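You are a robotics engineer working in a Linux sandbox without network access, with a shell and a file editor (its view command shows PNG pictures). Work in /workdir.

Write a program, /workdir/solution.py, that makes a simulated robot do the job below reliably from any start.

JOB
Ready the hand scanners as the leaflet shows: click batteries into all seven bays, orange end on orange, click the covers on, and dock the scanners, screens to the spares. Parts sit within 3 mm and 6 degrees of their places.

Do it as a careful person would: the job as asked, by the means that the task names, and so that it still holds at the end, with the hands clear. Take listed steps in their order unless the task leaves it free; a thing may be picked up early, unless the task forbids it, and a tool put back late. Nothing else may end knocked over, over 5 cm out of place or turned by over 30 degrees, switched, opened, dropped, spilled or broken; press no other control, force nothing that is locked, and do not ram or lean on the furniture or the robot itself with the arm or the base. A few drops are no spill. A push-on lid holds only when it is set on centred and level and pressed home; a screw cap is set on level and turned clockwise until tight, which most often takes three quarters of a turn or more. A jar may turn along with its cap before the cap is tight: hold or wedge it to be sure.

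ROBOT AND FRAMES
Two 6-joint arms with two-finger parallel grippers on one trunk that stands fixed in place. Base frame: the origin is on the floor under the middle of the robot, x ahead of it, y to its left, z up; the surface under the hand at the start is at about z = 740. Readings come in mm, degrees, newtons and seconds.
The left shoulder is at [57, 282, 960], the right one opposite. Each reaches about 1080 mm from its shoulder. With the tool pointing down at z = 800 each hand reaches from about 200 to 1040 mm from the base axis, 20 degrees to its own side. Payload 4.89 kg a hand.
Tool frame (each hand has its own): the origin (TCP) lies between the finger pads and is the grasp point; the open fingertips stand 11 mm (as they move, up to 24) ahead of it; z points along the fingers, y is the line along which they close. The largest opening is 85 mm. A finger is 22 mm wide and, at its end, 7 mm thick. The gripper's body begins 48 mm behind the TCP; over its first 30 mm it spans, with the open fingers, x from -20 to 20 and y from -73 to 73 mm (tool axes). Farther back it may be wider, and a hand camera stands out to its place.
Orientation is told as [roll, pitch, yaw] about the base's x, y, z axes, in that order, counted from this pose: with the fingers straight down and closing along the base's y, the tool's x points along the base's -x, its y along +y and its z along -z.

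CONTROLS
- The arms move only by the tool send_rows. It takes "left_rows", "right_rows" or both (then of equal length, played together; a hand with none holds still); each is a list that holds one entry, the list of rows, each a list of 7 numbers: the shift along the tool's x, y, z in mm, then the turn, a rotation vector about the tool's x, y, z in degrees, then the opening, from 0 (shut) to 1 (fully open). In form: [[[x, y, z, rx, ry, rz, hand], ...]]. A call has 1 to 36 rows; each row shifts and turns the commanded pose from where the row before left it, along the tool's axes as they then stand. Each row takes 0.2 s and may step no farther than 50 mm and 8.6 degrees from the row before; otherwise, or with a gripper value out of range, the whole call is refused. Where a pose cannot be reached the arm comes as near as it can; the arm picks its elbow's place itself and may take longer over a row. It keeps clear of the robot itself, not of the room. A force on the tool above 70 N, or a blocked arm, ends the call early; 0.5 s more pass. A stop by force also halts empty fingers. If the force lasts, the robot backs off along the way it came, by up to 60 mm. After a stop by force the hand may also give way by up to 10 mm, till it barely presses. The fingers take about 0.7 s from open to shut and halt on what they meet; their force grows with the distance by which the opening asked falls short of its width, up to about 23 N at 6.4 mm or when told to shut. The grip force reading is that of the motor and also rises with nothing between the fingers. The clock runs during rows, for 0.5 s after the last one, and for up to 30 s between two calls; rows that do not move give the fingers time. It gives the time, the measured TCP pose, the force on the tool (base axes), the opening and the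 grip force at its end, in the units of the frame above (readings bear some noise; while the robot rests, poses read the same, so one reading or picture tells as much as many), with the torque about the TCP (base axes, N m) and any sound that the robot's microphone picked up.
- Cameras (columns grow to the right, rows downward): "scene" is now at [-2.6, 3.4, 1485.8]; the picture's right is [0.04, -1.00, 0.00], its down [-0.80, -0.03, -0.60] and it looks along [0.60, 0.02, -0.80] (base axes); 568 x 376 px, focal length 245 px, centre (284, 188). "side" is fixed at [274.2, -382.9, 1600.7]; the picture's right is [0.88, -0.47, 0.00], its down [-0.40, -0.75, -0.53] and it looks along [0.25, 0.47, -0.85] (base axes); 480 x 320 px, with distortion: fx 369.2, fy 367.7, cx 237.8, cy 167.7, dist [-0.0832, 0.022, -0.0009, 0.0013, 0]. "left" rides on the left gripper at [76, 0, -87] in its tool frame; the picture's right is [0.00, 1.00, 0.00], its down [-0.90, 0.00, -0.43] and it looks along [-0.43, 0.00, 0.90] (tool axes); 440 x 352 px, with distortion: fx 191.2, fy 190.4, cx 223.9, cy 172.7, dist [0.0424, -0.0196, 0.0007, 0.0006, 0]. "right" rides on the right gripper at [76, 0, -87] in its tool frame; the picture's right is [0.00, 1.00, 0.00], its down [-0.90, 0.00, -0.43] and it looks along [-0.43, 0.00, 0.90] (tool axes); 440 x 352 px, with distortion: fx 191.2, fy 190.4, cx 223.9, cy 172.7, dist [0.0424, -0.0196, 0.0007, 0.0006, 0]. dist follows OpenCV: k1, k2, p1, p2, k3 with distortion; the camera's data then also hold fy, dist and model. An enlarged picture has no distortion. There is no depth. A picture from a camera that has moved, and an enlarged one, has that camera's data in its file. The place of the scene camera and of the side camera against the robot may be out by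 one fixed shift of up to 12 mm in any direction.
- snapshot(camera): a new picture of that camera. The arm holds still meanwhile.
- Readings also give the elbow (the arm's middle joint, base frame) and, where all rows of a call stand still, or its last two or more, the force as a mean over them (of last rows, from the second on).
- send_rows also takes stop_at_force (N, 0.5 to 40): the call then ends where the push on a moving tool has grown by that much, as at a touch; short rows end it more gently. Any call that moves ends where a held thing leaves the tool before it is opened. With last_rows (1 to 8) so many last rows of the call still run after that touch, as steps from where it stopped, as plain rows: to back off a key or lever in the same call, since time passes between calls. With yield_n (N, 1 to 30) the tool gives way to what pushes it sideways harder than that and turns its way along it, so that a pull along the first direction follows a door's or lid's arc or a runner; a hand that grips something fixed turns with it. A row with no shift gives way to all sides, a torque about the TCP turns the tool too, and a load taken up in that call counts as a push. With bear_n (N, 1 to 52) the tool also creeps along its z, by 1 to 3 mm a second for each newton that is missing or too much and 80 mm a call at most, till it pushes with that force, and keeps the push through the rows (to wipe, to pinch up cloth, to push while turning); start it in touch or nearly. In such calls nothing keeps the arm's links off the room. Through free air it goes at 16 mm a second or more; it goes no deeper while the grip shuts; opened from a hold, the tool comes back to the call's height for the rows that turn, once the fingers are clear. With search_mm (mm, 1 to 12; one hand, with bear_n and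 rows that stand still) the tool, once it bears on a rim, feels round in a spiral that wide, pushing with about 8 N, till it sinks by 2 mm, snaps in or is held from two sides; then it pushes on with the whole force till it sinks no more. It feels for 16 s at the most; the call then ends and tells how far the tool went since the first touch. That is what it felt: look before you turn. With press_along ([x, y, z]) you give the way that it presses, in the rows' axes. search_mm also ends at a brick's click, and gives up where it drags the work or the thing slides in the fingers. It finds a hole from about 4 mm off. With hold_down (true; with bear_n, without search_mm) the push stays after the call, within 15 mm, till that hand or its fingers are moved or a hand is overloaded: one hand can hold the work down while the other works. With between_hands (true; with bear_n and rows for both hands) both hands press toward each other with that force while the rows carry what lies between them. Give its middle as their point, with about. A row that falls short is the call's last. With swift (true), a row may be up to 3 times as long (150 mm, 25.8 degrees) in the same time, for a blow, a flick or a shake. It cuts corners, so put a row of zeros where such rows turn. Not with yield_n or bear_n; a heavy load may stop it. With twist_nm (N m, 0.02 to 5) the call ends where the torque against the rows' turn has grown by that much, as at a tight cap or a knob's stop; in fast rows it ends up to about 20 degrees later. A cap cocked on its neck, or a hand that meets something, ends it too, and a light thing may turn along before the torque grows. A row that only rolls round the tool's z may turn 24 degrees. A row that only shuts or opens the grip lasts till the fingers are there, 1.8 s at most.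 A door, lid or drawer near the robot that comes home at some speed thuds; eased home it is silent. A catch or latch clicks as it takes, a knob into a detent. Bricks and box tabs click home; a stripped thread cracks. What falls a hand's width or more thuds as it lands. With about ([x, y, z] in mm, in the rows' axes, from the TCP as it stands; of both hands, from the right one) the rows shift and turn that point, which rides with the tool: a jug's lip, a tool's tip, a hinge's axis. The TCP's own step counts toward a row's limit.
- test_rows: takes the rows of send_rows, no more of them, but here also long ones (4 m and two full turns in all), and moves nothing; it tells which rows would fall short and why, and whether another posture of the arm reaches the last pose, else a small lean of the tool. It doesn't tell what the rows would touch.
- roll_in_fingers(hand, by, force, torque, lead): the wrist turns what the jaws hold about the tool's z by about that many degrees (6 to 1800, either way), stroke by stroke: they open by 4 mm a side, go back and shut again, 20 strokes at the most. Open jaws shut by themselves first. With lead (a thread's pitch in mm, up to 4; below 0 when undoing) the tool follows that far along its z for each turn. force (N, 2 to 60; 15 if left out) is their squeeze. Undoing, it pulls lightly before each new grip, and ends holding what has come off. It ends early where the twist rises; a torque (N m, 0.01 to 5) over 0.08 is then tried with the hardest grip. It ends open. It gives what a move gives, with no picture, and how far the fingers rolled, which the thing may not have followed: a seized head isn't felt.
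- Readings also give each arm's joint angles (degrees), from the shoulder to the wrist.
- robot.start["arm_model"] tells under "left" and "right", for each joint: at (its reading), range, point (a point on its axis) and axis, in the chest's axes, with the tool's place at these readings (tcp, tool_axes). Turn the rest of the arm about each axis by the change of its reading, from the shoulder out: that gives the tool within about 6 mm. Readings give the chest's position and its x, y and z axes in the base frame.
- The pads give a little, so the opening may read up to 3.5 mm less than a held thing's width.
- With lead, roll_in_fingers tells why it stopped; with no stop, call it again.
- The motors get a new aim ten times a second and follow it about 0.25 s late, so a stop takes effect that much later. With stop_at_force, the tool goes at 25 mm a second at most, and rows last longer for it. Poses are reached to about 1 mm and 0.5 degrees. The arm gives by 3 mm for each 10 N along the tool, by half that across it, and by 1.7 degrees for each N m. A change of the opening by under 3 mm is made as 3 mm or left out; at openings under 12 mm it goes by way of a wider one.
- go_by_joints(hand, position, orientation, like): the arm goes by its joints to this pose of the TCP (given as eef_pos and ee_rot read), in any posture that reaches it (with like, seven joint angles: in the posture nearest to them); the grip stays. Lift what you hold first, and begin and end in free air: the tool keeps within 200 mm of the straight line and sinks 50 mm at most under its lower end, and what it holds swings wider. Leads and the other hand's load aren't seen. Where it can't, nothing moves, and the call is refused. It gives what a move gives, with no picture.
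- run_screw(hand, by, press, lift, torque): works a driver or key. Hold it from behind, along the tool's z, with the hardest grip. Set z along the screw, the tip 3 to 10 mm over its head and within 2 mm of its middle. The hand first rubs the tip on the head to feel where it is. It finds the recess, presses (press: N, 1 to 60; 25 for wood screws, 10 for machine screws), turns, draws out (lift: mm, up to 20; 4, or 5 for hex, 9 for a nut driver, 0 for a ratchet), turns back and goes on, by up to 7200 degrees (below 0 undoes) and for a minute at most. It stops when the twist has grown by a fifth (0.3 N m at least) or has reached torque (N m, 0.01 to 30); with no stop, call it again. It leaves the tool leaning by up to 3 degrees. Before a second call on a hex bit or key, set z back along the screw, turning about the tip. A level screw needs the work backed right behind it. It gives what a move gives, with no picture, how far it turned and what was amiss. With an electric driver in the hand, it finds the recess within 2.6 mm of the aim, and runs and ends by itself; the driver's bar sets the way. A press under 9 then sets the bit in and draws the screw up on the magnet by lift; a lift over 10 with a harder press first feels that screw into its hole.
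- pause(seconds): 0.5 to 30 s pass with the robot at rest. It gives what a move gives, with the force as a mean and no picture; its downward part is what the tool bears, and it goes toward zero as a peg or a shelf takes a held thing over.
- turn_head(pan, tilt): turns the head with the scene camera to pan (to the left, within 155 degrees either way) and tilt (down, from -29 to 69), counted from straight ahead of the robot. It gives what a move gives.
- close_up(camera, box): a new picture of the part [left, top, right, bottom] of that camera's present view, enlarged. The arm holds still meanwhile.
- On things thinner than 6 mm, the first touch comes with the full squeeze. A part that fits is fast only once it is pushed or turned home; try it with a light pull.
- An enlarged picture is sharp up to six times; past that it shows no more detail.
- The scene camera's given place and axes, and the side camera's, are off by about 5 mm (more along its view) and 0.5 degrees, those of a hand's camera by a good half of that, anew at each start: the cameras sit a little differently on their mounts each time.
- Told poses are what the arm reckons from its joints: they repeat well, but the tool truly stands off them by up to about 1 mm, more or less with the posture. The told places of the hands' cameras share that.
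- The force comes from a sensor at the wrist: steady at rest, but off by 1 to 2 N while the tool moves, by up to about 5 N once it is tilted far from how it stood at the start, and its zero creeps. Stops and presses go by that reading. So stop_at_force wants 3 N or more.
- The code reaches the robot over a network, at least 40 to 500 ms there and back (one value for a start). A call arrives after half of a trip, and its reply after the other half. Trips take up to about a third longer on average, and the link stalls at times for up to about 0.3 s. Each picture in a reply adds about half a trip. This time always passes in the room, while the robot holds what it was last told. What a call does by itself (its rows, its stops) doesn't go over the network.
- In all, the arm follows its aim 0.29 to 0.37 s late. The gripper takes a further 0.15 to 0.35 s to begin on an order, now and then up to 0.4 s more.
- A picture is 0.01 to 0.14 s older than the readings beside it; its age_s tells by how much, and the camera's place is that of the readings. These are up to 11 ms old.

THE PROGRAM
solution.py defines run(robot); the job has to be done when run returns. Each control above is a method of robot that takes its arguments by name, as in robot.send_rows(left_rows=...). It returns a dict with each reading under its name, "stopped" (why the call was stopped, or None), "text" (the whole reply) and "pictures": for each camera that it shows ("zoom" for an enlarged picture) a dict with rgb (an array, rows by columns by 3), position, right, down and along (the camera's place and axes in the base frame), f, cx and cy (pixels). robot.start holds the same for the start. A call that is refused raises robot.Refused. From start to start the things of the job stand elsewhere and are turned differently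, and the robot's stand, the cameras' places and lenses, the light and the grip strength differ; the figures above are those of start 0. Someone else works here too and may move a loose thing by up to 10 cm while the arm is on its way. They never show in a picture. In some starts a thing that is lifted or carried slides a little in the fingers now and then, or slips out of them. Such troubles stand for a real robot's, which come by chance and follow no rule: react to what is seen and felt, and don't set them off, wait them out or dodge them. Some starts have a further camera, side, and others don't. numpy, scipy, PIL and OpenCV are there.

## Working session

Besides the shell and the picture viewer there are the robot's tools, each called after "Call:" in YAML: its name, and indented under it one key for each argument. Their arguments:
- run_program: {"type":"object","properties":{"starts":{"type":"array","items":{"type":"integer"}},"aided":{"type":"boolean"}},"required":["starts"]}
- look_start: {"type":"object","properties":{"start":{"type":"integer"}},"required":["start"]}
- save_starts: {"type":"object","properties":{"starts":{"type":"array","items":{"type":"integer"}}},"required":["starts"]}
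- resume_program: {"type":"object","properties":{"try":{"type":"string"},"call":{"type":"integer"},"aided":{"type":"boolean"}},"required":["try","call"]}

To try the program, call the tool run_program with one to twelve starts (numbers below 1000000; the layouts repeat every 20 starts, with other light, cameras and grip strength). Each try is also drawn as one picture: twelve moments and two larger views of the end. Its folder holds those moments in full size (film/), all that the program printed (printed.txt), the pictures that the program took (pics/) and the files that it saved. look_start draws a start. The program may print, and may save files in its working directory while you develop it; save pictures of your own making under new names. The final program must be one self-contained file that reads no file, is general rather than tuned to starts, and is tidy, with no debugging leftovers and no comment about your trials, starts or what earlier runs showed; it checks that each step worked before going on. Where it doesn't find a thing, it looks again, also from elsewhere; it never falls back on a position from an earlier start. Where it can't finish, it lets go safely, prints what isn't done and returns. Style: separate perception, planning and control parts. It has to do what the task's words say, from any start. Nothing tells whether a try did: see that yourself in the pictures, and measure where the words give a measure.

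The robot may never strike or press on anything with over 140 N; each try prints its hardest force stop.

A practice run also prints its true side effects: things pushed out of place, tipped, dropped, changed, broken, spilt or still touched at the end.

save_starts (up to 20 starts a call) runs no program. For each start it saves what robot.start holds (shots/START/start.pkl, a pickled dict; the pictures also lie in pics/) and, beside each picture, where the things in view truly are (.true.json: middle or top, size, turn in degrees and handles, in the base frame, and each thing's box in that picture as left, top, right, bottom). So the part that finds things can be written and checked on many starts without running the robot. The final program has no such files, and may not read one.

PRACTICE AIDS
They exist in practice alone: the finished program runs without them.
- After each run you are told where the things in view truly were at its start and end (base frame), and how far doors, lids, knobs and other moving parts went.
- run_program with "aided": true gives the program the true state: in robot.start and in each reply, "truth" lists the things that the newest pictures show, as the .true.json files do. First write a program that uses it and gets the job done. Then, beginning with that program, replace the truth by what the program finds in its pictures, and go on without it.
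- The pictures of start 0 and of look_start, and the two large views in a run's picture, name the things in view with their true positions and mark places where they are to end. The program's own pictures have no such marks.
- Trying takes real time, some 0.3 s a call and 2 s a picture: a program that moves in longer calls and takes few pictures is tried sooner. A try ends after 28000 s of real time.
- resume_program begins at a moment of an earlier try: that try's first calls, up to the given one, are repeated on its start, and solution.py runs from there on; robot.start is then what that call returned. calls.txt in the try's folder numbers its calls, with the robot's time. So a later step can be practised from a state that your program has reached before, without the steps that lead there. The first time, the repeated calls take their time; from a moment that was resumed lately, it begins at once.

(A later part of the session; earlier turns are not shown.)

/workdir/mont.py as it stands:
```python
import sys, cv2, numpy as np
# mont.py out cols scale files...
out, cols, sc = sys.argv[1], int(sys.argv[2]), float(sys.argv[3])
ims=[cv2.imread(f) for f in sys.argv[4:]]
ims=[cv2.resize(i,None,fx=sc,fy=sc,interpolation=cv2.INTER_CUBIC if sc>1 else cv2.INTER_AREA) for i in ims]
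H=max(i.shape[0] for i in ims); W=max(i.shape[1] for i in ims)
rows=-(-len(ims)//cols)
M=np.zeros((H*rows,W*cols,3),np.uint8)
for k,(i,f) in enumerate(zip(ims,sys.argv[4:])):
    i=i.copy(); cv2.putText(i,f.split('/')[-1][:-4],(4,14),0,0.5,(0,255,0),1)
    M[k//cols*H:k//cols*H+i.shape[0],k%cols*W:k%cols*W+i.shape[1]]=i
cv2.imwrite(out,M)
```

Call:
run_program:
  starts: [10,11,12,13,14,15,16,17,18,19]

```text
start 10: the program ran to its end; ended at 8 s after 9 calls; force stops 0; side effects: none; picture: runs/008_start10/film.png
truly, at the start (base frame, mm): charging cradle middle [639.0, -33.0, 762.0], turned -90.0 degrees; hand scanner middle [465.0, 298.0, 751.0], turned -106.0 degrees; hand scanner middle [522.0, 181.0, 751.0], turned -89.0 degrees; hand scanner middle [438.0, 88.0, 751.0], turned -91.0 degrees; scanner battery middle [478.0, -97.0, 746.0], turned -61.0 degrees; scanner battery middle [542.0, -256.0, 746.0], turned 40.0 degrees; scanner battery middle [705.0, -303.0, 746.0], turned -6.0 degrees; scanner battery middle [625.0, -233.0, 746.0], turned -106.0 degrees; scanner battery middle [394.0, 4.0, 746.0], turned -109.0 degrees; scanner battery middle [394.0, -99.0, 746.0], turned 48.0 degrees; scanner battery middle [421.0, -229.0, 746.0], turned 21.0 degrees; battery cover middle [677.0, 184.0, 746.0], turned 77.0 degrees; battery cover middle [646.0, 282.0, 746.0], turned 139.0 degrees; battery cover middle [505.0, -2.0, 746.0], turned 43.0 degrees; red end stop middle [585.0, 430.0, 771.0], turned 0.0 degrees; track thumb nut middle [659.0, 410.0, 756.0], turned -90.0 degrees
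truly, at the end (base frame, mm): charging cradle middle [639.0, -33.0, 762.0], turned -90.0 degrees; hand scanner middle [465.0, 298.0, 751.0], turned -106.0 degrees; hand scanner middle [522.0, 181.0, 751.0], turned -89.0 degrees; hand scanner middle [438.0, 88.0, 751.0], turned -91.0 degrees; scanner battery middle [478.0, -97.0, 746.0], turned -61.0 degrees; scanner battery middle [542.0, -256.0, 746.0], turned 40.0 degrees; scanner battery middle [705.0, -303.0, 746.0], turned -6.0 degrees; scanner battery middle [625.0, -233.0, 746.0], turned -106.0 degrees; scanner battery middle [394.0, 4.0, 746.0], turned -109.0 degrees; scanner battery middle [394.0, -99.0, 746.0], turned 48.0 degrees; scanner battery middle [421.0, -229.0, 746.0], turned 21.0 degrees; battery cover middle [677.0, 184.0, 746.0], turned 77.0 degrees; battery cover middle [646.0, 282.0, 746.0], turned 139.0 degrees; battery cover middle [505.0, -2.0, 746.0], turned 43.0 degrees; short divider middle [509.0, -655.0, 775.0], turned -90.0 degrees; guide rail middle [397.0, 720.0, 751.0], turned -90.0 degrees
[[((376, 568, 3), 1029.5, 852.0, 376.0), ((376, 568, 3), 1029.5, 284.0, 376.0), ((376, 568, 3), 1029.5, -284.0, 376.0)], [((376, 568, 3), 1029.5, 852.0, 0.0), ((376, 568, 3), 1029.5, 284.0, 0.0), ((376, 568, 3), 1029.5, -284.0, 0.0)]]

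start 11: the program ran to its end; ended at 12 s after 9 calls; force stops 0; side effects: none; picture: runs/008_start11/film.png
truly, at the start (base frame, mm): charging cradle middle [676.0, -28.0, 762.0], turned -89.0 degrees; hand scanner middle [505.0, 279.0, 751.0], turned -70.0 degrees; hand scanner middle [458.0, 163.0, 751.0], turned -91.0 degrees; hand scanner middle [502.0, -5.0, 751.0], turned -89.0 degrees; scanner battery middle [524.0, -178.0, 746.0], turned 26.0 degrees; scanner battery middle [652.0, -326.0, 746.0], turned -72.0 degrees; scanner battery middle [529.0, -276.0, 746.0], turned -29.0 degrees; scanner battery middle [474.0, -90.0, 746.0], turned -38.0 degrees; scanner battery middle [742.0, -262.0, 746.0], turned -133.0 degrees; scanner battery middle [633.0, -221.0, 746.0], turned 110.0 degrees; scanner battery middle [438.0, -296.0, 746.0], turned -107.0 degrees; battery cover middle [839.0, 207.0, 746.0], turned -47.0 degrees; battery cover middle [774.0, 296.0, 746.0], turned -104.0 degrees; battery cover middle [469.0, 80.0, 746.0], turned -99.0 degrees; red end stop middle [635.0, 380.0, 771.0], turned 0.0 degrees; bearing block middle [567.0, 360.0, 751.0], turned -90.0 degrees
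truly, at the end (base frame, mm): charging cradle middle [676.0, -28.0, 762.0], turned -89.0 degrees; hand scanner middle [505.0, 279.0, 751.0], turned -70.0 degrees; hand scanner middle [458.0, 163.0, 751.0], turned -91.0 degrees; hand scanner middle [502.0, -5.0, 751.0], turned -89.0 degrees; scanner battery middle [524.0, -178.0, 746.0], turned 26.0 degrees; scanner battery middle [652.0, -326.0, 746.0], turned -72.0 degrees; scanner battery middle [529.0, -276.0, 746.0], turned -29.0 degrees; scanner battery middle [474.0, -90.0, 746.0], turned -38.0 degrees; scanner battery middle [742.0, -262.0, 746.0], turned -133.0 degrees; scanner battery middle [633.0, -221.0, 746.0], turned 110.0 degrees; scanner battery middle [438.0, -296.0, 746.0], turned -107.0 degrees; battery cover middle [839.0, 207.0, 746.0], turned -47.0 degrees; battery cover middle [774.0, 296.0, 746.0], turned -104.0 degrees; battery cover middle [469.0, 80.0, 746.0], turned -99.0 degrees; guide rail middle [447.0, 670.0, 751.0], turned -90.0 degrees; guide rail middle [513.0, 670.0, 751.0], turned -90.0 degrees
[[((376, 568, 3), 1147.8, 852.0, 376.0), ((376, 568, 3), 1147.8, 284.0, 376.0), ((376, 568, 3), 1147.8, -284.0, 376.0)], [((376, 568, 3), 1147.8, 852.0, 0.0), ((376, 568, 3), 1147.8, 284.0, 0.0), ((376, 568, 3), 1147.8, -284.0, 0.0)]]

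start 12: the program ran to its end; ended at 8 s after 9 calls; force stops 0; side effects: none; picture: runs/008_start12/film.png
truly, at the start (base frame, mm): charging cradle middle [677.0, 50.0, 762.0], turned -90.0 degrees; hand scanner middle [549.0, 369.0, 751.0], turned 108.0 degrees; hand scanner middle [479.0, 217.0, 751.0], turned -81.0 degrees; hand scanner middle [484.0, 79.0, 751.0], turned -81.0 degrees; scanner battery middle [610.0, -144.0, 746.0], turned -17.0 degrees; scanner battery middle [693.0, -141.0, 746.0], turned -135.0 degrees; scanner battery middle [564.0, -260.0, 746.0], turned 66.0 degrees; scanner battery middle [692.0, -229.0, 746.0], turned 135.0 degrees; scanner battery middle [440.0, -124.0, 746.0], turned -158.0 degrees; scanner battery middle [531.0, -190.0, 746.0], turned -102.0 degrees; scanner battery middle [446.0, -42.0, 746.0], turned 124.0 degrees; battery cover middle [672.0, 263.0, 746.0], turned -89.0 degrees; battery cover middle [801.0, 308.0, 746.0], turned 174.0 degrees; battery cover middle [551.0, -14.0, 746.0], turned 179.0 degrees; red end stop middle [635.0, 480.0, 771.0], turned 0.0 degrees; track thumb nut middle [709.0, 460.0, 756.0], turned -90.0 degrees
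truly, at the end (base frame, mm): charging cradle middle [677.0, 50.0, 762.0], turned -90.0 degrees; hand scanner middle [549.0, 369.0, 751.0], turned 108.0 degrees; hand scanner middle [479.0, 217.0, 751.0], turned -81.0 degrees; hand scanner middle [484.0, 79.0, 751.0], turned -81.0 degrees; scanner battery middle [610.0, -144.0, 746.0], turned -17.0 degrees; scanner battery middle [693.0, -141.0, 746.0], turned -135.0 degrees; scanner battery middle [564.0, -260.0, 746.0], turned 66.0 degrees; scanner battery middle [692.0, -229.0, 746.0], turned 135.0 degrees; scanner battery middle [440.0, -124.0, 746.0], turned -158.0 degrees; scanner battery middle [531.0, -190.0, 746.0], turned -102.0 degrees; scanner battery middle [446.0, -42.0, 746.0], turned 124.0 degrees; battery cover middle [672.0, 263.0, 746.0], turned -89.0 degrees; battery cover middle [801.0, 308.0, 746.0], turned 174.0 degrees; battery cover middle [551.0, -14.0, 746.0], turned 179.0 degrees; bearing block middle [455.0, 570.0, 751.0], turned -93.0 degrees; short divider middle [559.0, -605.0, 775.0], turned -90.0 degrees
[[((376, 568, 3), 889.8, 852.0, 376.0), ((376, 568, 3), 889.8, 284.0, 376.0), ((376, 568, 3), 889.8, -284.0, 376.0)], [((376, 568, 3), 889.8, 852.0, 0.0), ((376, 568, 3), 889.8, 284.0, 0.0), ((376, 568, 3), 889.8, -284.0, 0.0)]]

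start 13: the program ran to its end; ended at 10 s after 9 calls; force stops 0; side effects: none; picture: runs/008_start13/film.png
truly, at the start (base frame, mm): charging cradle middle [707.0, 60.0, 762.0], turned -98.0 degrees; hand scanner middle [539.0, 336.0, 751.0], turned 2.0 degrees; hand scanner middle [490.0, 206.0, 751.0], turned 87.0 degrees; hand scanner middle [495.0, 127.0, 751.0], turned -91.0 degrees; scanner battery middle [557.0, -56.0, 746.0], turned 92.0 degrees; scanner battery middle [593.0, -161.0, 746.0], turned -112.0 degrees; scanner battery middle [489.0, -176.0, 746.0], turned 44.0 degrees; scanner battery middle [669.0, -157.0, 746.0], turned -158.0 degrees; scanner battery middle [427.0, -41.0, 746.0], turned 67.0 degrees; scanner battery middle [633.0, -237.0, 746.0], turned 42.0 degrees; scanner battery middle [758.0, -187.0, 746.0], turned 14.0 degrees; battery cover middle [451.0, 326.0, 746.0], turned -68.0 degrees; battery cover middle [719.0, 333.0, 746.0], turned 132.0 degrees; battery cover middle [503.0, 39.0, 746.0], turned -127.0 degrees; track thumb nut middle [709.0, 460.0, 756.0], turned -90.0 degrees; scanner leaflet middle [938.0, 125.0, 873.0], turned -85.0 degrees
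truly, at the end (base frame, mm): charging cradle middle [707.0, 60.0, 762.0], turned -98.0 degrees; hand scanner middle [539.0, 336.0, 751.0], turned 2.0 degrees; hand scanner middle [490.0, 206.0, 751.0], turned 87.0 degrees; hand scanner middle [495.0, 127.0, 751.0], turned -91.0 degrees; scanner battery middle [557.0, -56.0, 746.0], turned 92.0 degrees; scanner battery middle [593.0, -161.0, 746.0], turned -112.0 degrees; scanner battery middle [489.0, -176.0, 746.0], turned 44.0 degrees; scanner battery middle [669.0, -157.0, 746.0], turned -158.0 degrees; scanner battery middle [427.0, -41.0, 746.0], turned 67.0 degrees; scanner battery middle [633.0, -237.0, 746.0], turned 42.0 degrees; scanner battery middle [758.0, -187.0, 746.0], turned 14.0 degrees; battery cover middle [451.0, 326.0, 746.0], turned -68.0 degrees; battery cover middle [719.0, 333.0, 746.0], turned 132.0 degrees; battery cover middle [503.0, 39.0, 746.0], turned -127.0 degrees; bearing block middle [455.0, 570.0, 751.0], turned -93.0 degrees; short divider middle [559.0, -605.0, 775.0], turned -90.0 degrees
[[((376, 568, 3), 1108.6, 852.0, 376.0), ((376, 568, 3), 1108.6, 284.0, 376.0), ((376, 568, 3), 1108.6, -284.0, 376.0)], [((376, 568, 3), 1108.6, 852.0, 0.0), ((376, 568, 3), 1108.6, 284.0, 0.0), ((376, 568, 3), 1108.6, -284.0, 0.0)]]

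start 14: the program ran to its end; ended at 8 s after 9 calls; force stops 0; side effects: none; picture: runs/008_start14/film.png
truly, at the start (base frame, mm): charging cradle middle [696.0, -2.0, 762.0], turned -98.0 degrees; hand scanner middle [506.0, 323.0, 751.0], turned 84.0 degrees; hand scanner middle [483.0, 185.0, 751.0], turned -102.0 degrees; hand scanner middle [505.0, 72.0, 751.0], turned -102.0 degrees; scanner battery middle [513.0, -12.0, 746.0], turned 99.0 degrees; scanner battery middle [445.0, -220.0, 746.0], turned -125.0 degrees; scanner battery middle [639.0, -203.0, 746.0], turned -176.0 degrees; scanner battery middle [523.0, -258.0, 746.0], turned 8.0 degrees; scanner battery middle [546.0, -178.0, 746.0], turned 155.0 degrees; scanner battery middle [795.0, -246.0, 746.0], turned -72.0 degrees; scanner battery middle [709.0, -255.0, 746.0], turned -3.0 degrees; battery cover middle [683.0, 339.0, 746.0], turned -108.0 degrees; battery cover middle [761.0, 188.0, 746.0], turned 86.0 degrees; battery cover middle [437.0, -73.0, 746.0], turned -4.0 degrees; red end stop middle [635.0, 430.0, 771.0], turned 0.0 degrees; bearing block middle [567.0, 410.0, 751.0], turned -90.0 degrees
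truly, at the end (base frame, mm): charging cradle middle [696.0, -2.0, 762.0], turned -98.0 degrees; hand scanner middle [506.0, 323.0, 751.0], turned 84.0 degrees; hand scanner middle [483.0, 185.0, 751.0], turned -102.0 degrees; hand scanner middle [505.0, 72.0, 751.0], turned -102.0 degrees; scanner battery middle [513.0, -12.0, 746.0], turned 99.0 degrees; scanner battery middle [445.0, -220.0, 746.0], turned -125.0 degrees; scanner battery middle [639.0, -203.0, 746.0], turned -176.0 degrees; scanner battery middle [523.0, -258.0, 746.0], turned 8.0 degrees; scanner battery middle [546.0, -178.0, 746.0], turned 155.0 degrees; scanner battery middle [795.0, -246.0, 746.0], turned -72.0 degrees; scanner battery middle [709.0, -255.0, 746.0], turned -3.0 degrees; battery cover middle [683.0, 339.0, 746.0], turned -108.0 degrees; battery cover middle [761.0, 188.0, 746.0], turned 86.0 degrees; battery cover middle [437.0, -73.0, 746.0], turned -4.0 degrees; guide rail middle [447.0, 720.0, 751.0], turned -90.0 degrees; short divider middle [559.0, -655.0, 775.0], turned -90.0 degrees
[[((376, 568, 3), 1139.2, 852.0, 376.0), ((376, 568, 3), 1139.2, 284.0, 376.0), ((376, 568, 3), 1139.2, -284.0, 376.0)], [((376, 568, 3), 1139.2, 852.0, 0.0), ((376, 568, 3), 1139.2, 284.0, 0.0), ((376, 568, 3), 1139.2, -284.0, 0.0)]]

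start 15: the program ran to its end; ended at 8 s after 9 calls; force stops 0; side effects: none; picture: runs/008_start15/film.png
truly, at the start (base frame, mm): charging cradle middle [794.0, -52.0, 762.0], turned -92.0 degrees; hand scanner middle [612.0, 234.0, 751.0], turned -95.0 degrees; hand scanner middle [594.0, 128.0, 751.0], turned -68.0 degrees; hand scanner middle [598.0, 20.0, 751.0], turned -89.0 degrees; scanner battery middle [616.0, -56.0, 746.0], turned -14.0 degrees; scanner battery middle [769.0, -279.0, 746.0], turned -66.0 degrees; scanner battery middle [541.0, -298.0, 746.0], turned -178.0 degrees; scanner battery middle [685.0, -362.0, 746.0], turned 171.0 degrees; scanner battery middle [522.0, -158.0, 746.0], turned 11.0 degrees; scanner battery middle [655.0, -281.0, 746.0], turned -90.0 degrees; scanner battery middle [920.0, -248.0, 746.0], turned 138.0 degrees; battery cover middle [824.0, 185.0, 746.0], turned 152.0 degrees; battery cover middle [746.0, 288.0, 746.0], turned -153.0 degrees; battery cover middle [534.0, -65.0, 746.0], turned -129.0 degrees; bearing block middle [611.0, 360.0, 751.0], turned -92.0 degrees; bearing block middle [555.0, 360.0, 751.0], turned -87.0 degrees
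truly, at the end (base frame, mm): charging cradle middle [794.0, -52.0, 762.0], turned -92.0 degrees; hand scanner middle [612.0, 234.0, 751.0], turned -95.0 degrees; hand scanner middle [594.0, 128.0, 751.0], turned -68.0 degrees; hand scanner middle [598.0, 20.0, 751.0], turned -89.0 degrees; scanner battery middle [616.0, -56.0, 746.0], turned -14.0 degrees; scanner battery middle [769.0, -279.0, 746.0], turned -66.0 degrees; scanner battery middle [541.0, -298.0, 746.0], turned -178.0 degrees; scanner battery middle [685.0, -362.0, 746.0], turned 171.0 degrees; scanner battery middle [522.0, -158.0, 746.0], turned 11.0 degrees; scanner battery middle [655.0, -281.0, 746.0], turned -90.0 degrees; scanner battery middle [920.0, -248.0, 746.0], turned 138.0 degrees; battery cover middle [824.0, 185.0, 746.0], turned 152.0 degrees; battery cover middle [746.0, 288.0, 746.0], turned -153.0 degrees; battery cover middle [534.0, -65.0, 746.0], turned -129.0 degrees; guide rail middle [547.0, 670.0, 751.0], turned -90.0 degrees; guide rail middle [613.0, 670.0, 751.0], turned -90.0 degrees
[[((376, 568, 3), 1142.0, 852.0, 376.0), ((376, 568, 3), 1142.0, 284.0, 376.0), ((376, 568, 3), 1142.0, -284.0, 376.0)], [((376, 568, 3), 1142.0, 852.0, 0.0), ((376, 568, 3), 1142.0, 284.0, 0.0), ((376, 568, 3), 1142.0, -284.0, 0.0)]]

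start 16: the program ran to its end; ended at 8 s after 9 calls; force stops 0; side effects: none; picture: runs/008_start16/film.png
truly, at the start (base frame, mm): charging cradle middle [709.0, -108.0, 762.0], turned -92.0 degrees; hand scanner middle [470.0, 188.0, 751.0], turned -175.0 degrees; hand scanner middle [476.0, 56.0, 751.0], turned -95.0 degrees; hand scanner middle [513.0, -22.0, 751.0], turned -89.0 degrees; scanner battery middle [775.0, -301.0, 746.0], turned 43.0 degrees; scanner battery middle [445.0, -369.0, 746.0], turned 62.0 degrees; scanner battery middle [554.0, -247.0, 746.0], turned -71.0 degrees; scanner battery middle [590.0, -418.0, 746.0], turned -4.0 degrees; scanner battery middle [705.0, -384.0, 746.0], turned -39.0 degrees; scanner battery middle [423.0, -265.0, 746.0], turned -178.0 degrees; scanner battery middle [658.0, -299.0, 746.0], turned 70.0 degrees; battery cover middle [611.0, 88.0, 746.0], turned -128.0 degrees; battery cover middle [636.0, 188.0, 746.0], turned -67.0 degrees; battery cover middle [499.0, -152.0, 746.0], turned -134.0 degrees; bearing block middle [567.0, 310.0, 751.0], turned -90.0 degrees; bearing block middle [511.0, 310.0, 751.0], turned -92.0 degrees
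truly, at the end (base frame, mm): charging cradle middle [709.0, -108.0, 762.0], turned -92.0 degrees; hand scanner middle [470.0, 188.0, 751.0], turned -175.0 degrees; hand scanner middle [476.0, 56.0, 751.0], turned -95.0 degrees; hand scanner middle [513.0, -22.0, 751.0], turned -89.0 degrees; scanner battery middle [775.0, -301.0, 746.0], turned 43.0 degrees; scanner battery middle [445.0, -369.0, 746.0], turned 62.0 degrees; scanner battery middle [554.0, -247.0, 746.0], turned -71.0 degrees; scanner battery middle [590.0, -418.0, 746.0], turned -4.0 degrees; scanner battery middle [705.0, -384.0, 746.0], turned -39.0 degrees; scanner battery middle [423.0, -265.0, 746.0], turned -178.0 degrees; scanner battery middle [658.0, -299.0, 746.0], turned 70.0 degrees; battery cover middle [611.0, 88.0, 746.0], turned -128.0 degrees; battery cover middle [636.0, 188.0, 746.0], turned -67.0 degrees; battery cover middle [499.0, -152.0, 746.0], turned -134.0 degrees; guide rail middle [447.0, 620.0, 751.0], turned -90.0 degrees; guide rail middle [513.0, 620.0, 751.0], turned -90.0 degrees
[[((376, 568, 3), 1137.5, 852.0, 376.0), ((376, 568, 3), 1137.5, 284.0, 376.0), ((376, 568, 3), 1137.5, -284.0, 376.0)], [((376, 568, 3), 1137.5, 852.0, 0.0), ((376, 568, 3), 1137.5, 284.0, 0.0), ((376, 568, 3), 1137.5, -284.0, 0.0)]]

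start 17: the program ran to its end; ended at 8 s after 9 calls; force stops 0; side effects: none; picture: runs/008_start17/film.png
truly, at the start (base frame, mm): charging cradle middle [660.0, -75.0, 762.0], turned -89.0 degrees; hand scanner middle [461.0, 100.0, 751.0], turned -146.0 degrees; hand scanner middle [697.0, 200.0, 751.0], turned 170.0 degrees; hand scanner middle [452.0, -23.0, 751.0], turned -88.0 degrees; scanner battery middle [375.0, -353.0, 746.0], turned 148.0 degrees; scanner battery middle [516.0, -104.0, 746.0], turned -29.0 degrees; scanner battery middle [646.0, -290.0, 746.0], turned -118.0 degrees; scanner battery middle [553.0, -316.0, 746.0], turned 40.0 degrees; scanner battery middle [468.0, -218.0, 746.0], turned -70.0 degrees; scanner battery middle [479.0, -294.0, 746.0], turned -17.0 degrees; scanner battery middle [607.0, -395.0, 746.0], turned 100.0 degrees; battery cover middle [589.0, 119.0, 746.0], turned 102.0 degrees; battery cover middle [572.0, 257.0, 746.0], turned -87.0 degrees; battery cover middle [409.0, -133.0, 746.0], turned -131.0 degrees; red end stop middle [585.0, 330.0, 771.0], turned 0.0 degrees; bearing block middle [517.0, 310.0, 751.0], turned -90.0 degrees
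truly, at the end (base frame, mm): charging cradle middle [660.0, -75.0, 762.0], turned -89.0 degrees; hand scanner middle [461.0, 100.0, 751.0], turned -146.0 degrees; hand scanner middle [697.0, 200.0, 751.0], turned 170.0 degrees; hand scanner middle [452.0, -23.0, 751.0], turned -88.0 degrees; scanner battery middle [375.0, -353.0, 746.0], turned 148.0 degrees; scanner battery middle [516.0, -104.0, 746.0], turned -29.0 degrees; scanner battery middle [646.0, -290.0, 746.0], turned -118.0 degrees; scanner battery middle [553.0, -316.0, 746.0], turned 40.0 degrees; scanner battery middle [468.0, -218.0, 746.0], turned -70.0 degrees; scanner battery middle [479.0, -294.0, 746.0], turned -17.0 degrees; scanner battery middle [607.0, -395.0, 746.0], turned 100.0 degrees; battery cover middle [589.0, 119.0, 746.0], turned 102.0 degrees; battery cover middle [572.0, 257.0, 746.0], turned -87.0 degrees; battery cover middle [409.0, -133.0, 746.0], turned -131.0 degrees; guide rail middle [397.0, 620.0, 751.0], turned -90.0 degrees; guide rail middle [463.0, 620.0, 751.0], turned -90.0 degrees
[[((376, 568, 3), 1078.0, 852.0, 376.0), ((376, 568, 3), 1078.0, 284.0, 376.0), ((376, 568, 3), 1078.0, -284.0, 376.0)], [((376, 568, 3), 1078.0, 852.0, 0.0), ((376, 568, 3), 1078.0, 284.0, 0.0), ((376, 568, 3), 1078.0, -284.0, 0.0)]]

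start 18: the program ran to its end; ended at 8 s after 9 calls; force stops 0; side effects: none; picture: runs/008_start18/film.png
truly, at the start (base frame, mm): charging cradle middle [659.0, 50.0, 762.0], turned -87.0 degrees; hand scanner middle [436.0, 353.0, 751.0], turned -108.0 degrees; hand scanner middle [462.0, 192.0, 751.0], turned -14.0 degrees; hand scanner middle [467.0, 47.0, 751.0], turned 89.0 degrees; scanner battery middle [495.0, -29.0, 746.0], turned 68.0 degrees; scanner battery middle [688.0, -181.0, 746.0], turned 45.0 degrees; scanner battery middle [497.0, -235.0, 746.0], turned -28.0 degrees; scanner battery middle [605.0, -135.0, 746.0], turned -121.0 degrees; scanner battery middle [395.0, -65.0, 746.0], turned 54.0 degrees; scanner battery middle [488.0, -101.0, 746.0], turned 172.0 degrees; scanner battery middle [417.0, -215.0, 746.0], turned 14.0 degrees; battery cover middle [589.0, 247.0, 746.0], turned -89.0 degrees; battery cover middle [606.0, 366.0, 746.0], turned -77.0 degrees; battery cover middle [580.0, -221.0, 746.0], turned -176.0 degrees; track thumb nut middle [659.0, 460.0, 756.0], turned -90.0 degrees; red end stop middle [585.0, 480.0, 771.0], turned 0.0 degrees
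truly, at the end (base frame, mm): charging cradle middle [659.0, 50.0, 762.0], turned -87.0 degrees; hand scanner middle [436.0, 353.0, 751.0], turned -108.0 degrees; hand scanner middle [462.0, 192.0, 751.0], turned -14.0 degrees; hand scanner middle [467.0, 47.0, 751.0], turned 89.0 degrees; scanner battery middle [495.0, -29.0, 746.0], turned 68.0 degrees; scanner battery middle [688.0, -181.0, 746.0], turned 45.0 degrees; scanner battery middle [497.0, -235.0, 746.0], turned -28.0 degrees; scanner battery middle [605.0, -135.0, 746.0], turned -121.0 degrees; scanner battery middle [395.0, -65.0, 746.0], turned 54.0 degrees; scanner battery middle [488.0, -101.0, 746.0], turned 172.0 degrees; scanner battery middle [417.0, -215.0, 746.0], turned 14.0 degrees; battery cover middle [589.0, 247.0, 746.0], turned -89.0 degrees; battery cover middle [606.0, 366.0, 746.0], turned -77.0 degrees; battery cover middle [580.0, -221.0, 746.0], turned -176.0 degrees; short divider middle [509.0, -605.0, 775.0], turned -90.0 degrees; bearing block middle [405.0, 570.0, 751.0], turned -93.0 degrees
[[((376, 568, 3), 1117.8, 852.0, 376.0), ((376, 568, 3), 1117.8, 284.0, 376.0), ((376, 568, 3), 1117.8, -284.0, 376.0)], [((376, 568, 3), 1117.8, 852.0, 0.0), ((376, 568, 3), 1117.8, 284.0, 0.0), ((376, 568, 3), 1117.8, -284.0, 0.0)]]

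start 19: the program ran to its end; ended at 7 s after 9 calls; force stops 0; side effects: none; picture: runs/008_start19/film.png
truly, at the start (base frame, mm): charging cradle middle [652.0, -81.0, 762.0], turned -92.0 degrees; hand scanner middle [741.0, 236.0, 751.0], turned 173.0 degrees; hand scanner middle [428.0, 244.0, 751.0], turned 84.0 degrees; hand scanner middle [435.0, 102.0, 751.0], turned 6.0 degrees; scanner battery middle [385.0, -360.0, 746.0], turned -96.0 degrees; scanner battery middle [513.0, -230.0, 746.0], turned -73.0 degrees; scanner battery middle [476.0, -329.0, 746.0], turned -96.0 degrees; scanner battery middle [703.0, -316.0, 746.0], turned -118.0 degrees; scanner battery middle [586.0, -302.0, 746.0], turned 68.0 degrees; scanner battery middle [372.0, -163.0, 746.0], turned -35.0 degrees; scanner battery middle [398.0, -286.0, 746.0], turned 8.0 degrees; battery cover middle [649.0, 130.0, 746.0], turned 51.0 degrees; battery cover middle [648.0, 254.0, 746.0], turned -56.0 degrees; battery cover middle [393.0, -59.0, 746.0], turned -57.0 degrees; red end stop middle [585.0, 380.0, 771.0], turned 0.0 degrees; track thumb nut middle [659.0, 360.0, 756.0], turned -90.0 degrees
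truly, at the end (base frame, mm): charging cradle middle [652.0, -81.0, 762.0], turned -92.0 degrees; hand scanner middle [741.0, 236.0, 751.0], turned 173.0 degrees; hand scanner middle [428.0, 244.0, 751.0], turned 84.0 degrees; hand scanner middle [435.0, 102.0, 751.0], turned 6.0 degrees; scanner battery middle [385.0, -360.0, 746.0], turned -96.0 degrees; scanner battery middle [513.0, -230.0, 746.0], turned -73.0 degrees; scanner battery middle [476.0, -329.0, 746.0], turned -96.0 degrees; scanner battery middle [703.0, -316.0, 746.0], turned -118.0 degrees; scanner battery middle [586.0, -302.0, 746.0], turned 68.0 degrees; scanner battery middle [372.0, -163.0, 746.0], turned -35.0 degrees; scanner battery middle [398.0, -286.0, 746.0], turned 8.0 degrees; battery cover middle [649.0, 130.0, 746.0], turned 51.0 degrees; battery cover middle [648.0, 254.0, 746.0], turned -56.0 degrees; battery cover middle [393.0, -59.0, 746.0], turned -57.0 degrees; guide rail middle [397.0, 670.0, 751.0], turned -90.0 degrees; short divider middle [509.0, -705.0, 775.0], turned -90.0 degrees
[[((376, 568, 3), 904.0, 852.0, 376.0), ((376, 568, 3), 904.0, 284.0, 376.0), ((376, 568, 3), 904.0, -284.0, 376.0)], [((376, 568, 3), 904.0, 852.0, 0.0), ((376, 568, 3), 904.0, 284.0, 0.0), ((376, 568, 3), 904.0, -284.0, 0.0)]]
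```

```bash
cd /workdir && mkdir -p survey && for i in $(seq 0 19); do d=$(ls -d runs/00[78]_start$i); cp $d/survey.pkl survey/$i.pkl; cp $d/survey.png survey/$i.png; done; python3 -c "
import cv2
for i in range(20):
    im=cv2.imread(f'survey/{i}.png'); cv2.imwrite(f'tmp/s{i:02d}.png', im[60:700,250:1450])
"; python3 mont.py tmp/m.png 4 0.42 tmp/s[01][0-9].png
```

```text
(no output)
```

View /workdir/tmp/m.png

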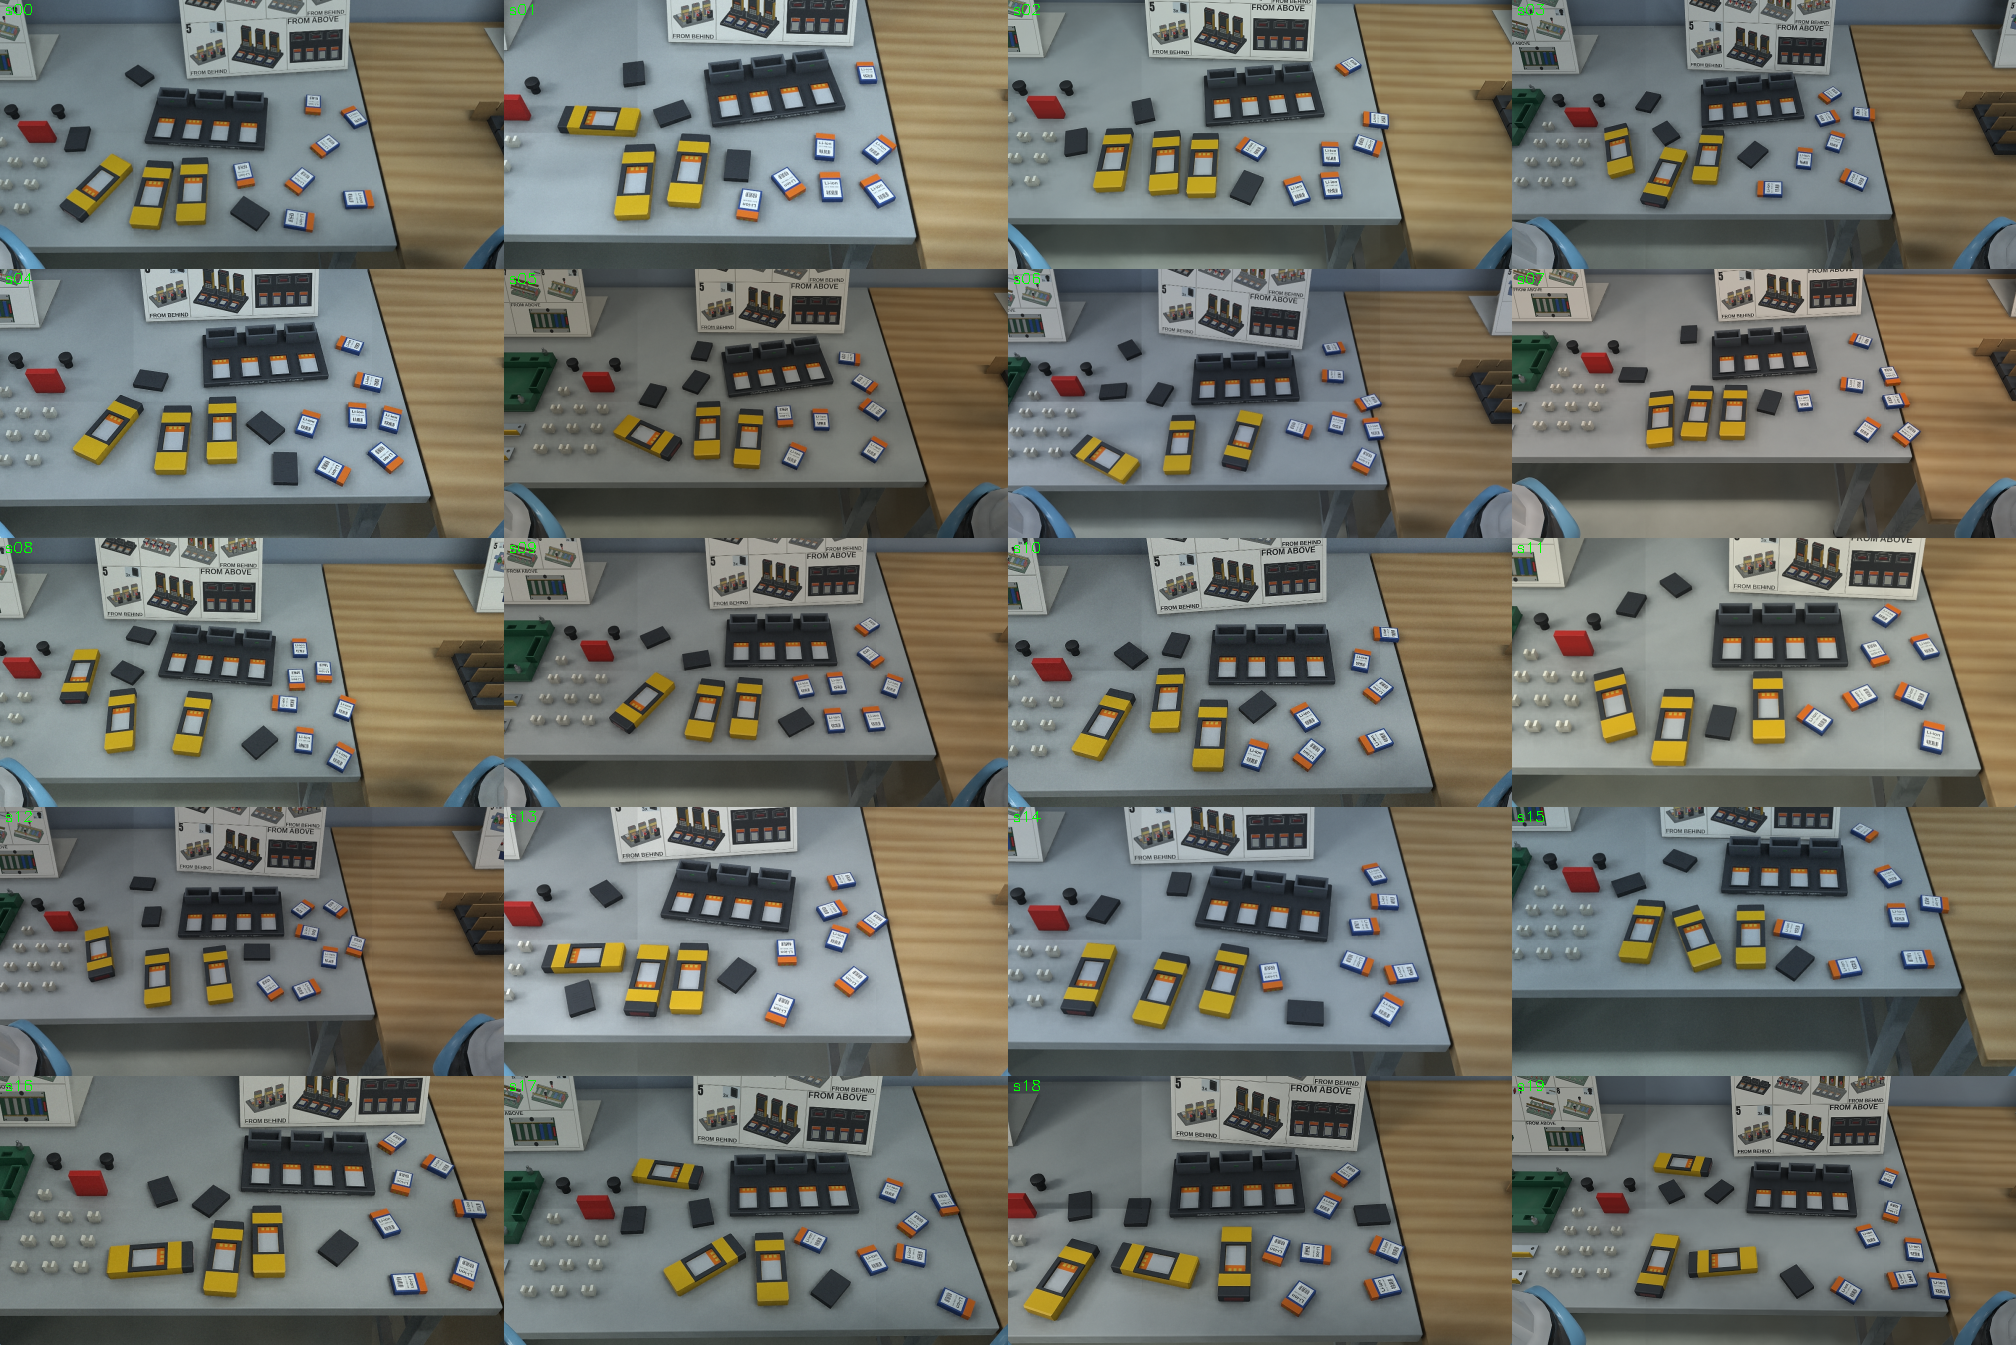

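View /workdir/survey/15.png

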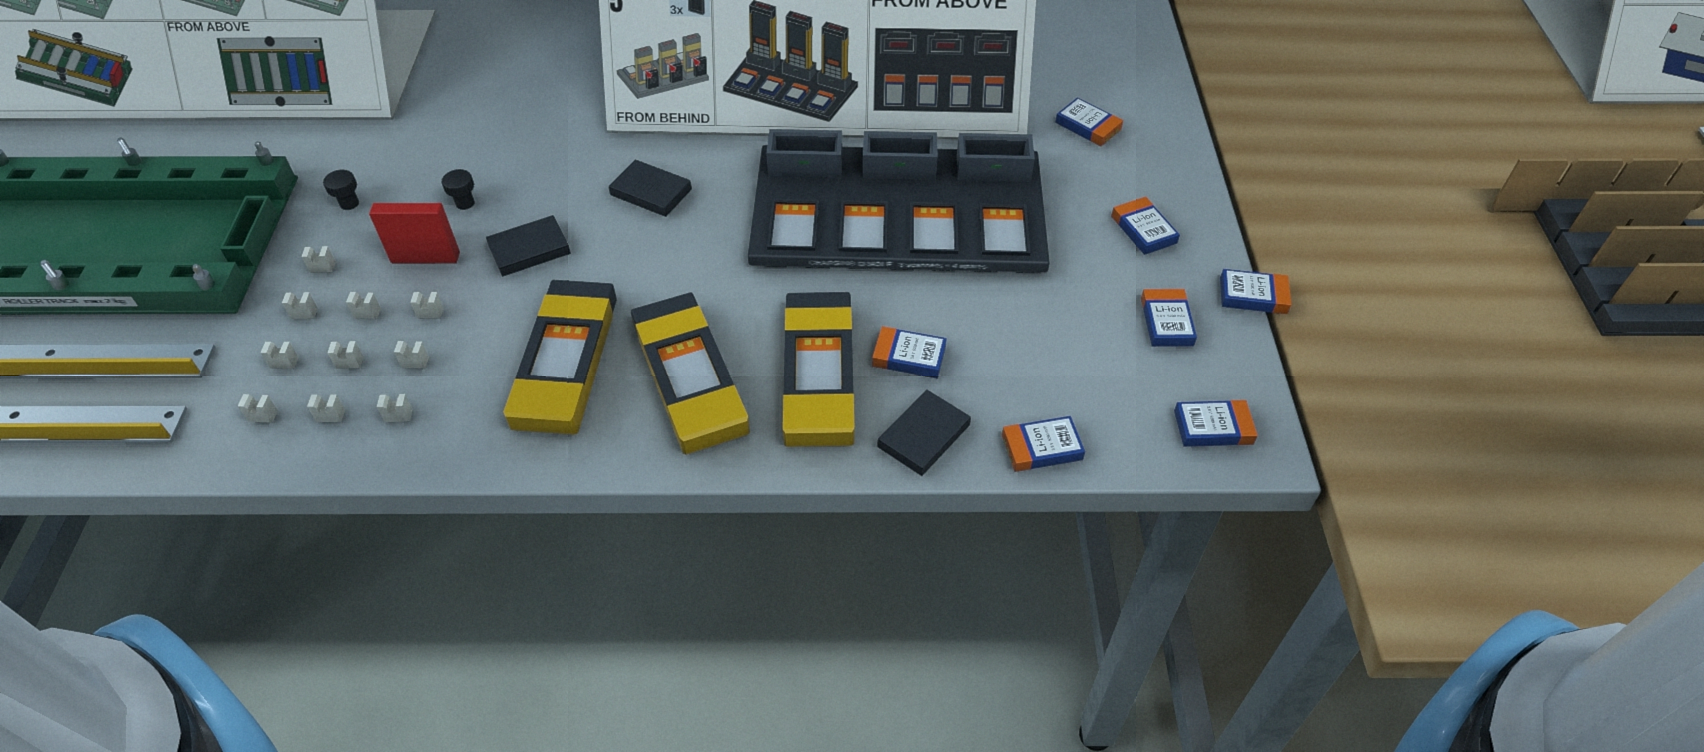

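```bash
cd /workdir && ls runs/00[456]_start0/*.png | tr '\n' ' '; python3 mont.py tmp/m.png 4 1 runs/004_start0/c1[a-e].png runs/004_start0/b2[a-e].png 2>&1 | tail -1
```

```text
runs/004_start0/b1a.png runs/004_start0/b1b.png runs/004_start0/b1c.png runs/004_start0/b1d.png runs/004_start0/b1e.png runs/004_start0/b2a.png runs/004_start0/b2b.png runs/004_start0/b2c.png runs/004_start0/b2d.png runs/004_start0/b2e.png runs/004_start0/c1a.png runs/004_start0/c1b.png runs/004_start0/c1c.png runs/004_start0/c1d.png runs/004_start0/c1e.png runs/004_start0/cal_right0.png runs/004_start0/cal_right1.png runs/004_start0/cal_right2.png runs/004_start0/cal_right3.png runs/004_start0/film.png runs/005_start0/film.png runs/005_start0/fingers.png runs/006_start0/b1a.png runs/006_start0/b1b.png runs/006_start0/b1c.png runs/006_start0/b1d.png runs/006_start0/b1e.png runs/006_start0/b2a.png runs/006_start0/b2b.png runs/006_start0/b2c.png runs/006_start0/b2d.png runs/006_start0/b2e.png runs/006_start0/b3a.png runs/006_start0/b3b.png runs/006_start0/b3c.png runs/006_start0/b3d.png runs/006_start0/b3e.png runs/006_start0/b4a.png runs/006_start0/b4b.png runs/006_start0/b4c.png runs/006_start0/b4d.png runs/006_start0/b4e.png runs/006_start0/c1a.png runs/006_start0/c1b.png runs/006_start0/c1c.png runs/006_start0/c1d.png runs/006_start0/c1e.png runs/006_start0/cal_left0.png runs/006_start0/cal_left1.png runs/006_start0/cal_left2.png runs/006_start0/cal_left3.png runs/006_start0/cal_right0.png runs/006_start0/cal_right1.png runs/006_start0/cal_right2.png runs/006_start0/cal_right3.png runs/006_start0/film.png runs/006_start0/s1a.png runs/006_start0/s1b.png runs/006_start0/s1c.png runs/006_start0/s1d.png runs/006_start0/s1e.png runs/006_start0/s1f.png runs/006_start0/s1g.png runs/006_start0/s1h.png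 runs/006_start0/s1i.png runs/006_start0/s1j.png runs/006_start0/s1k.png runs/006_start0/s1l.png 
```

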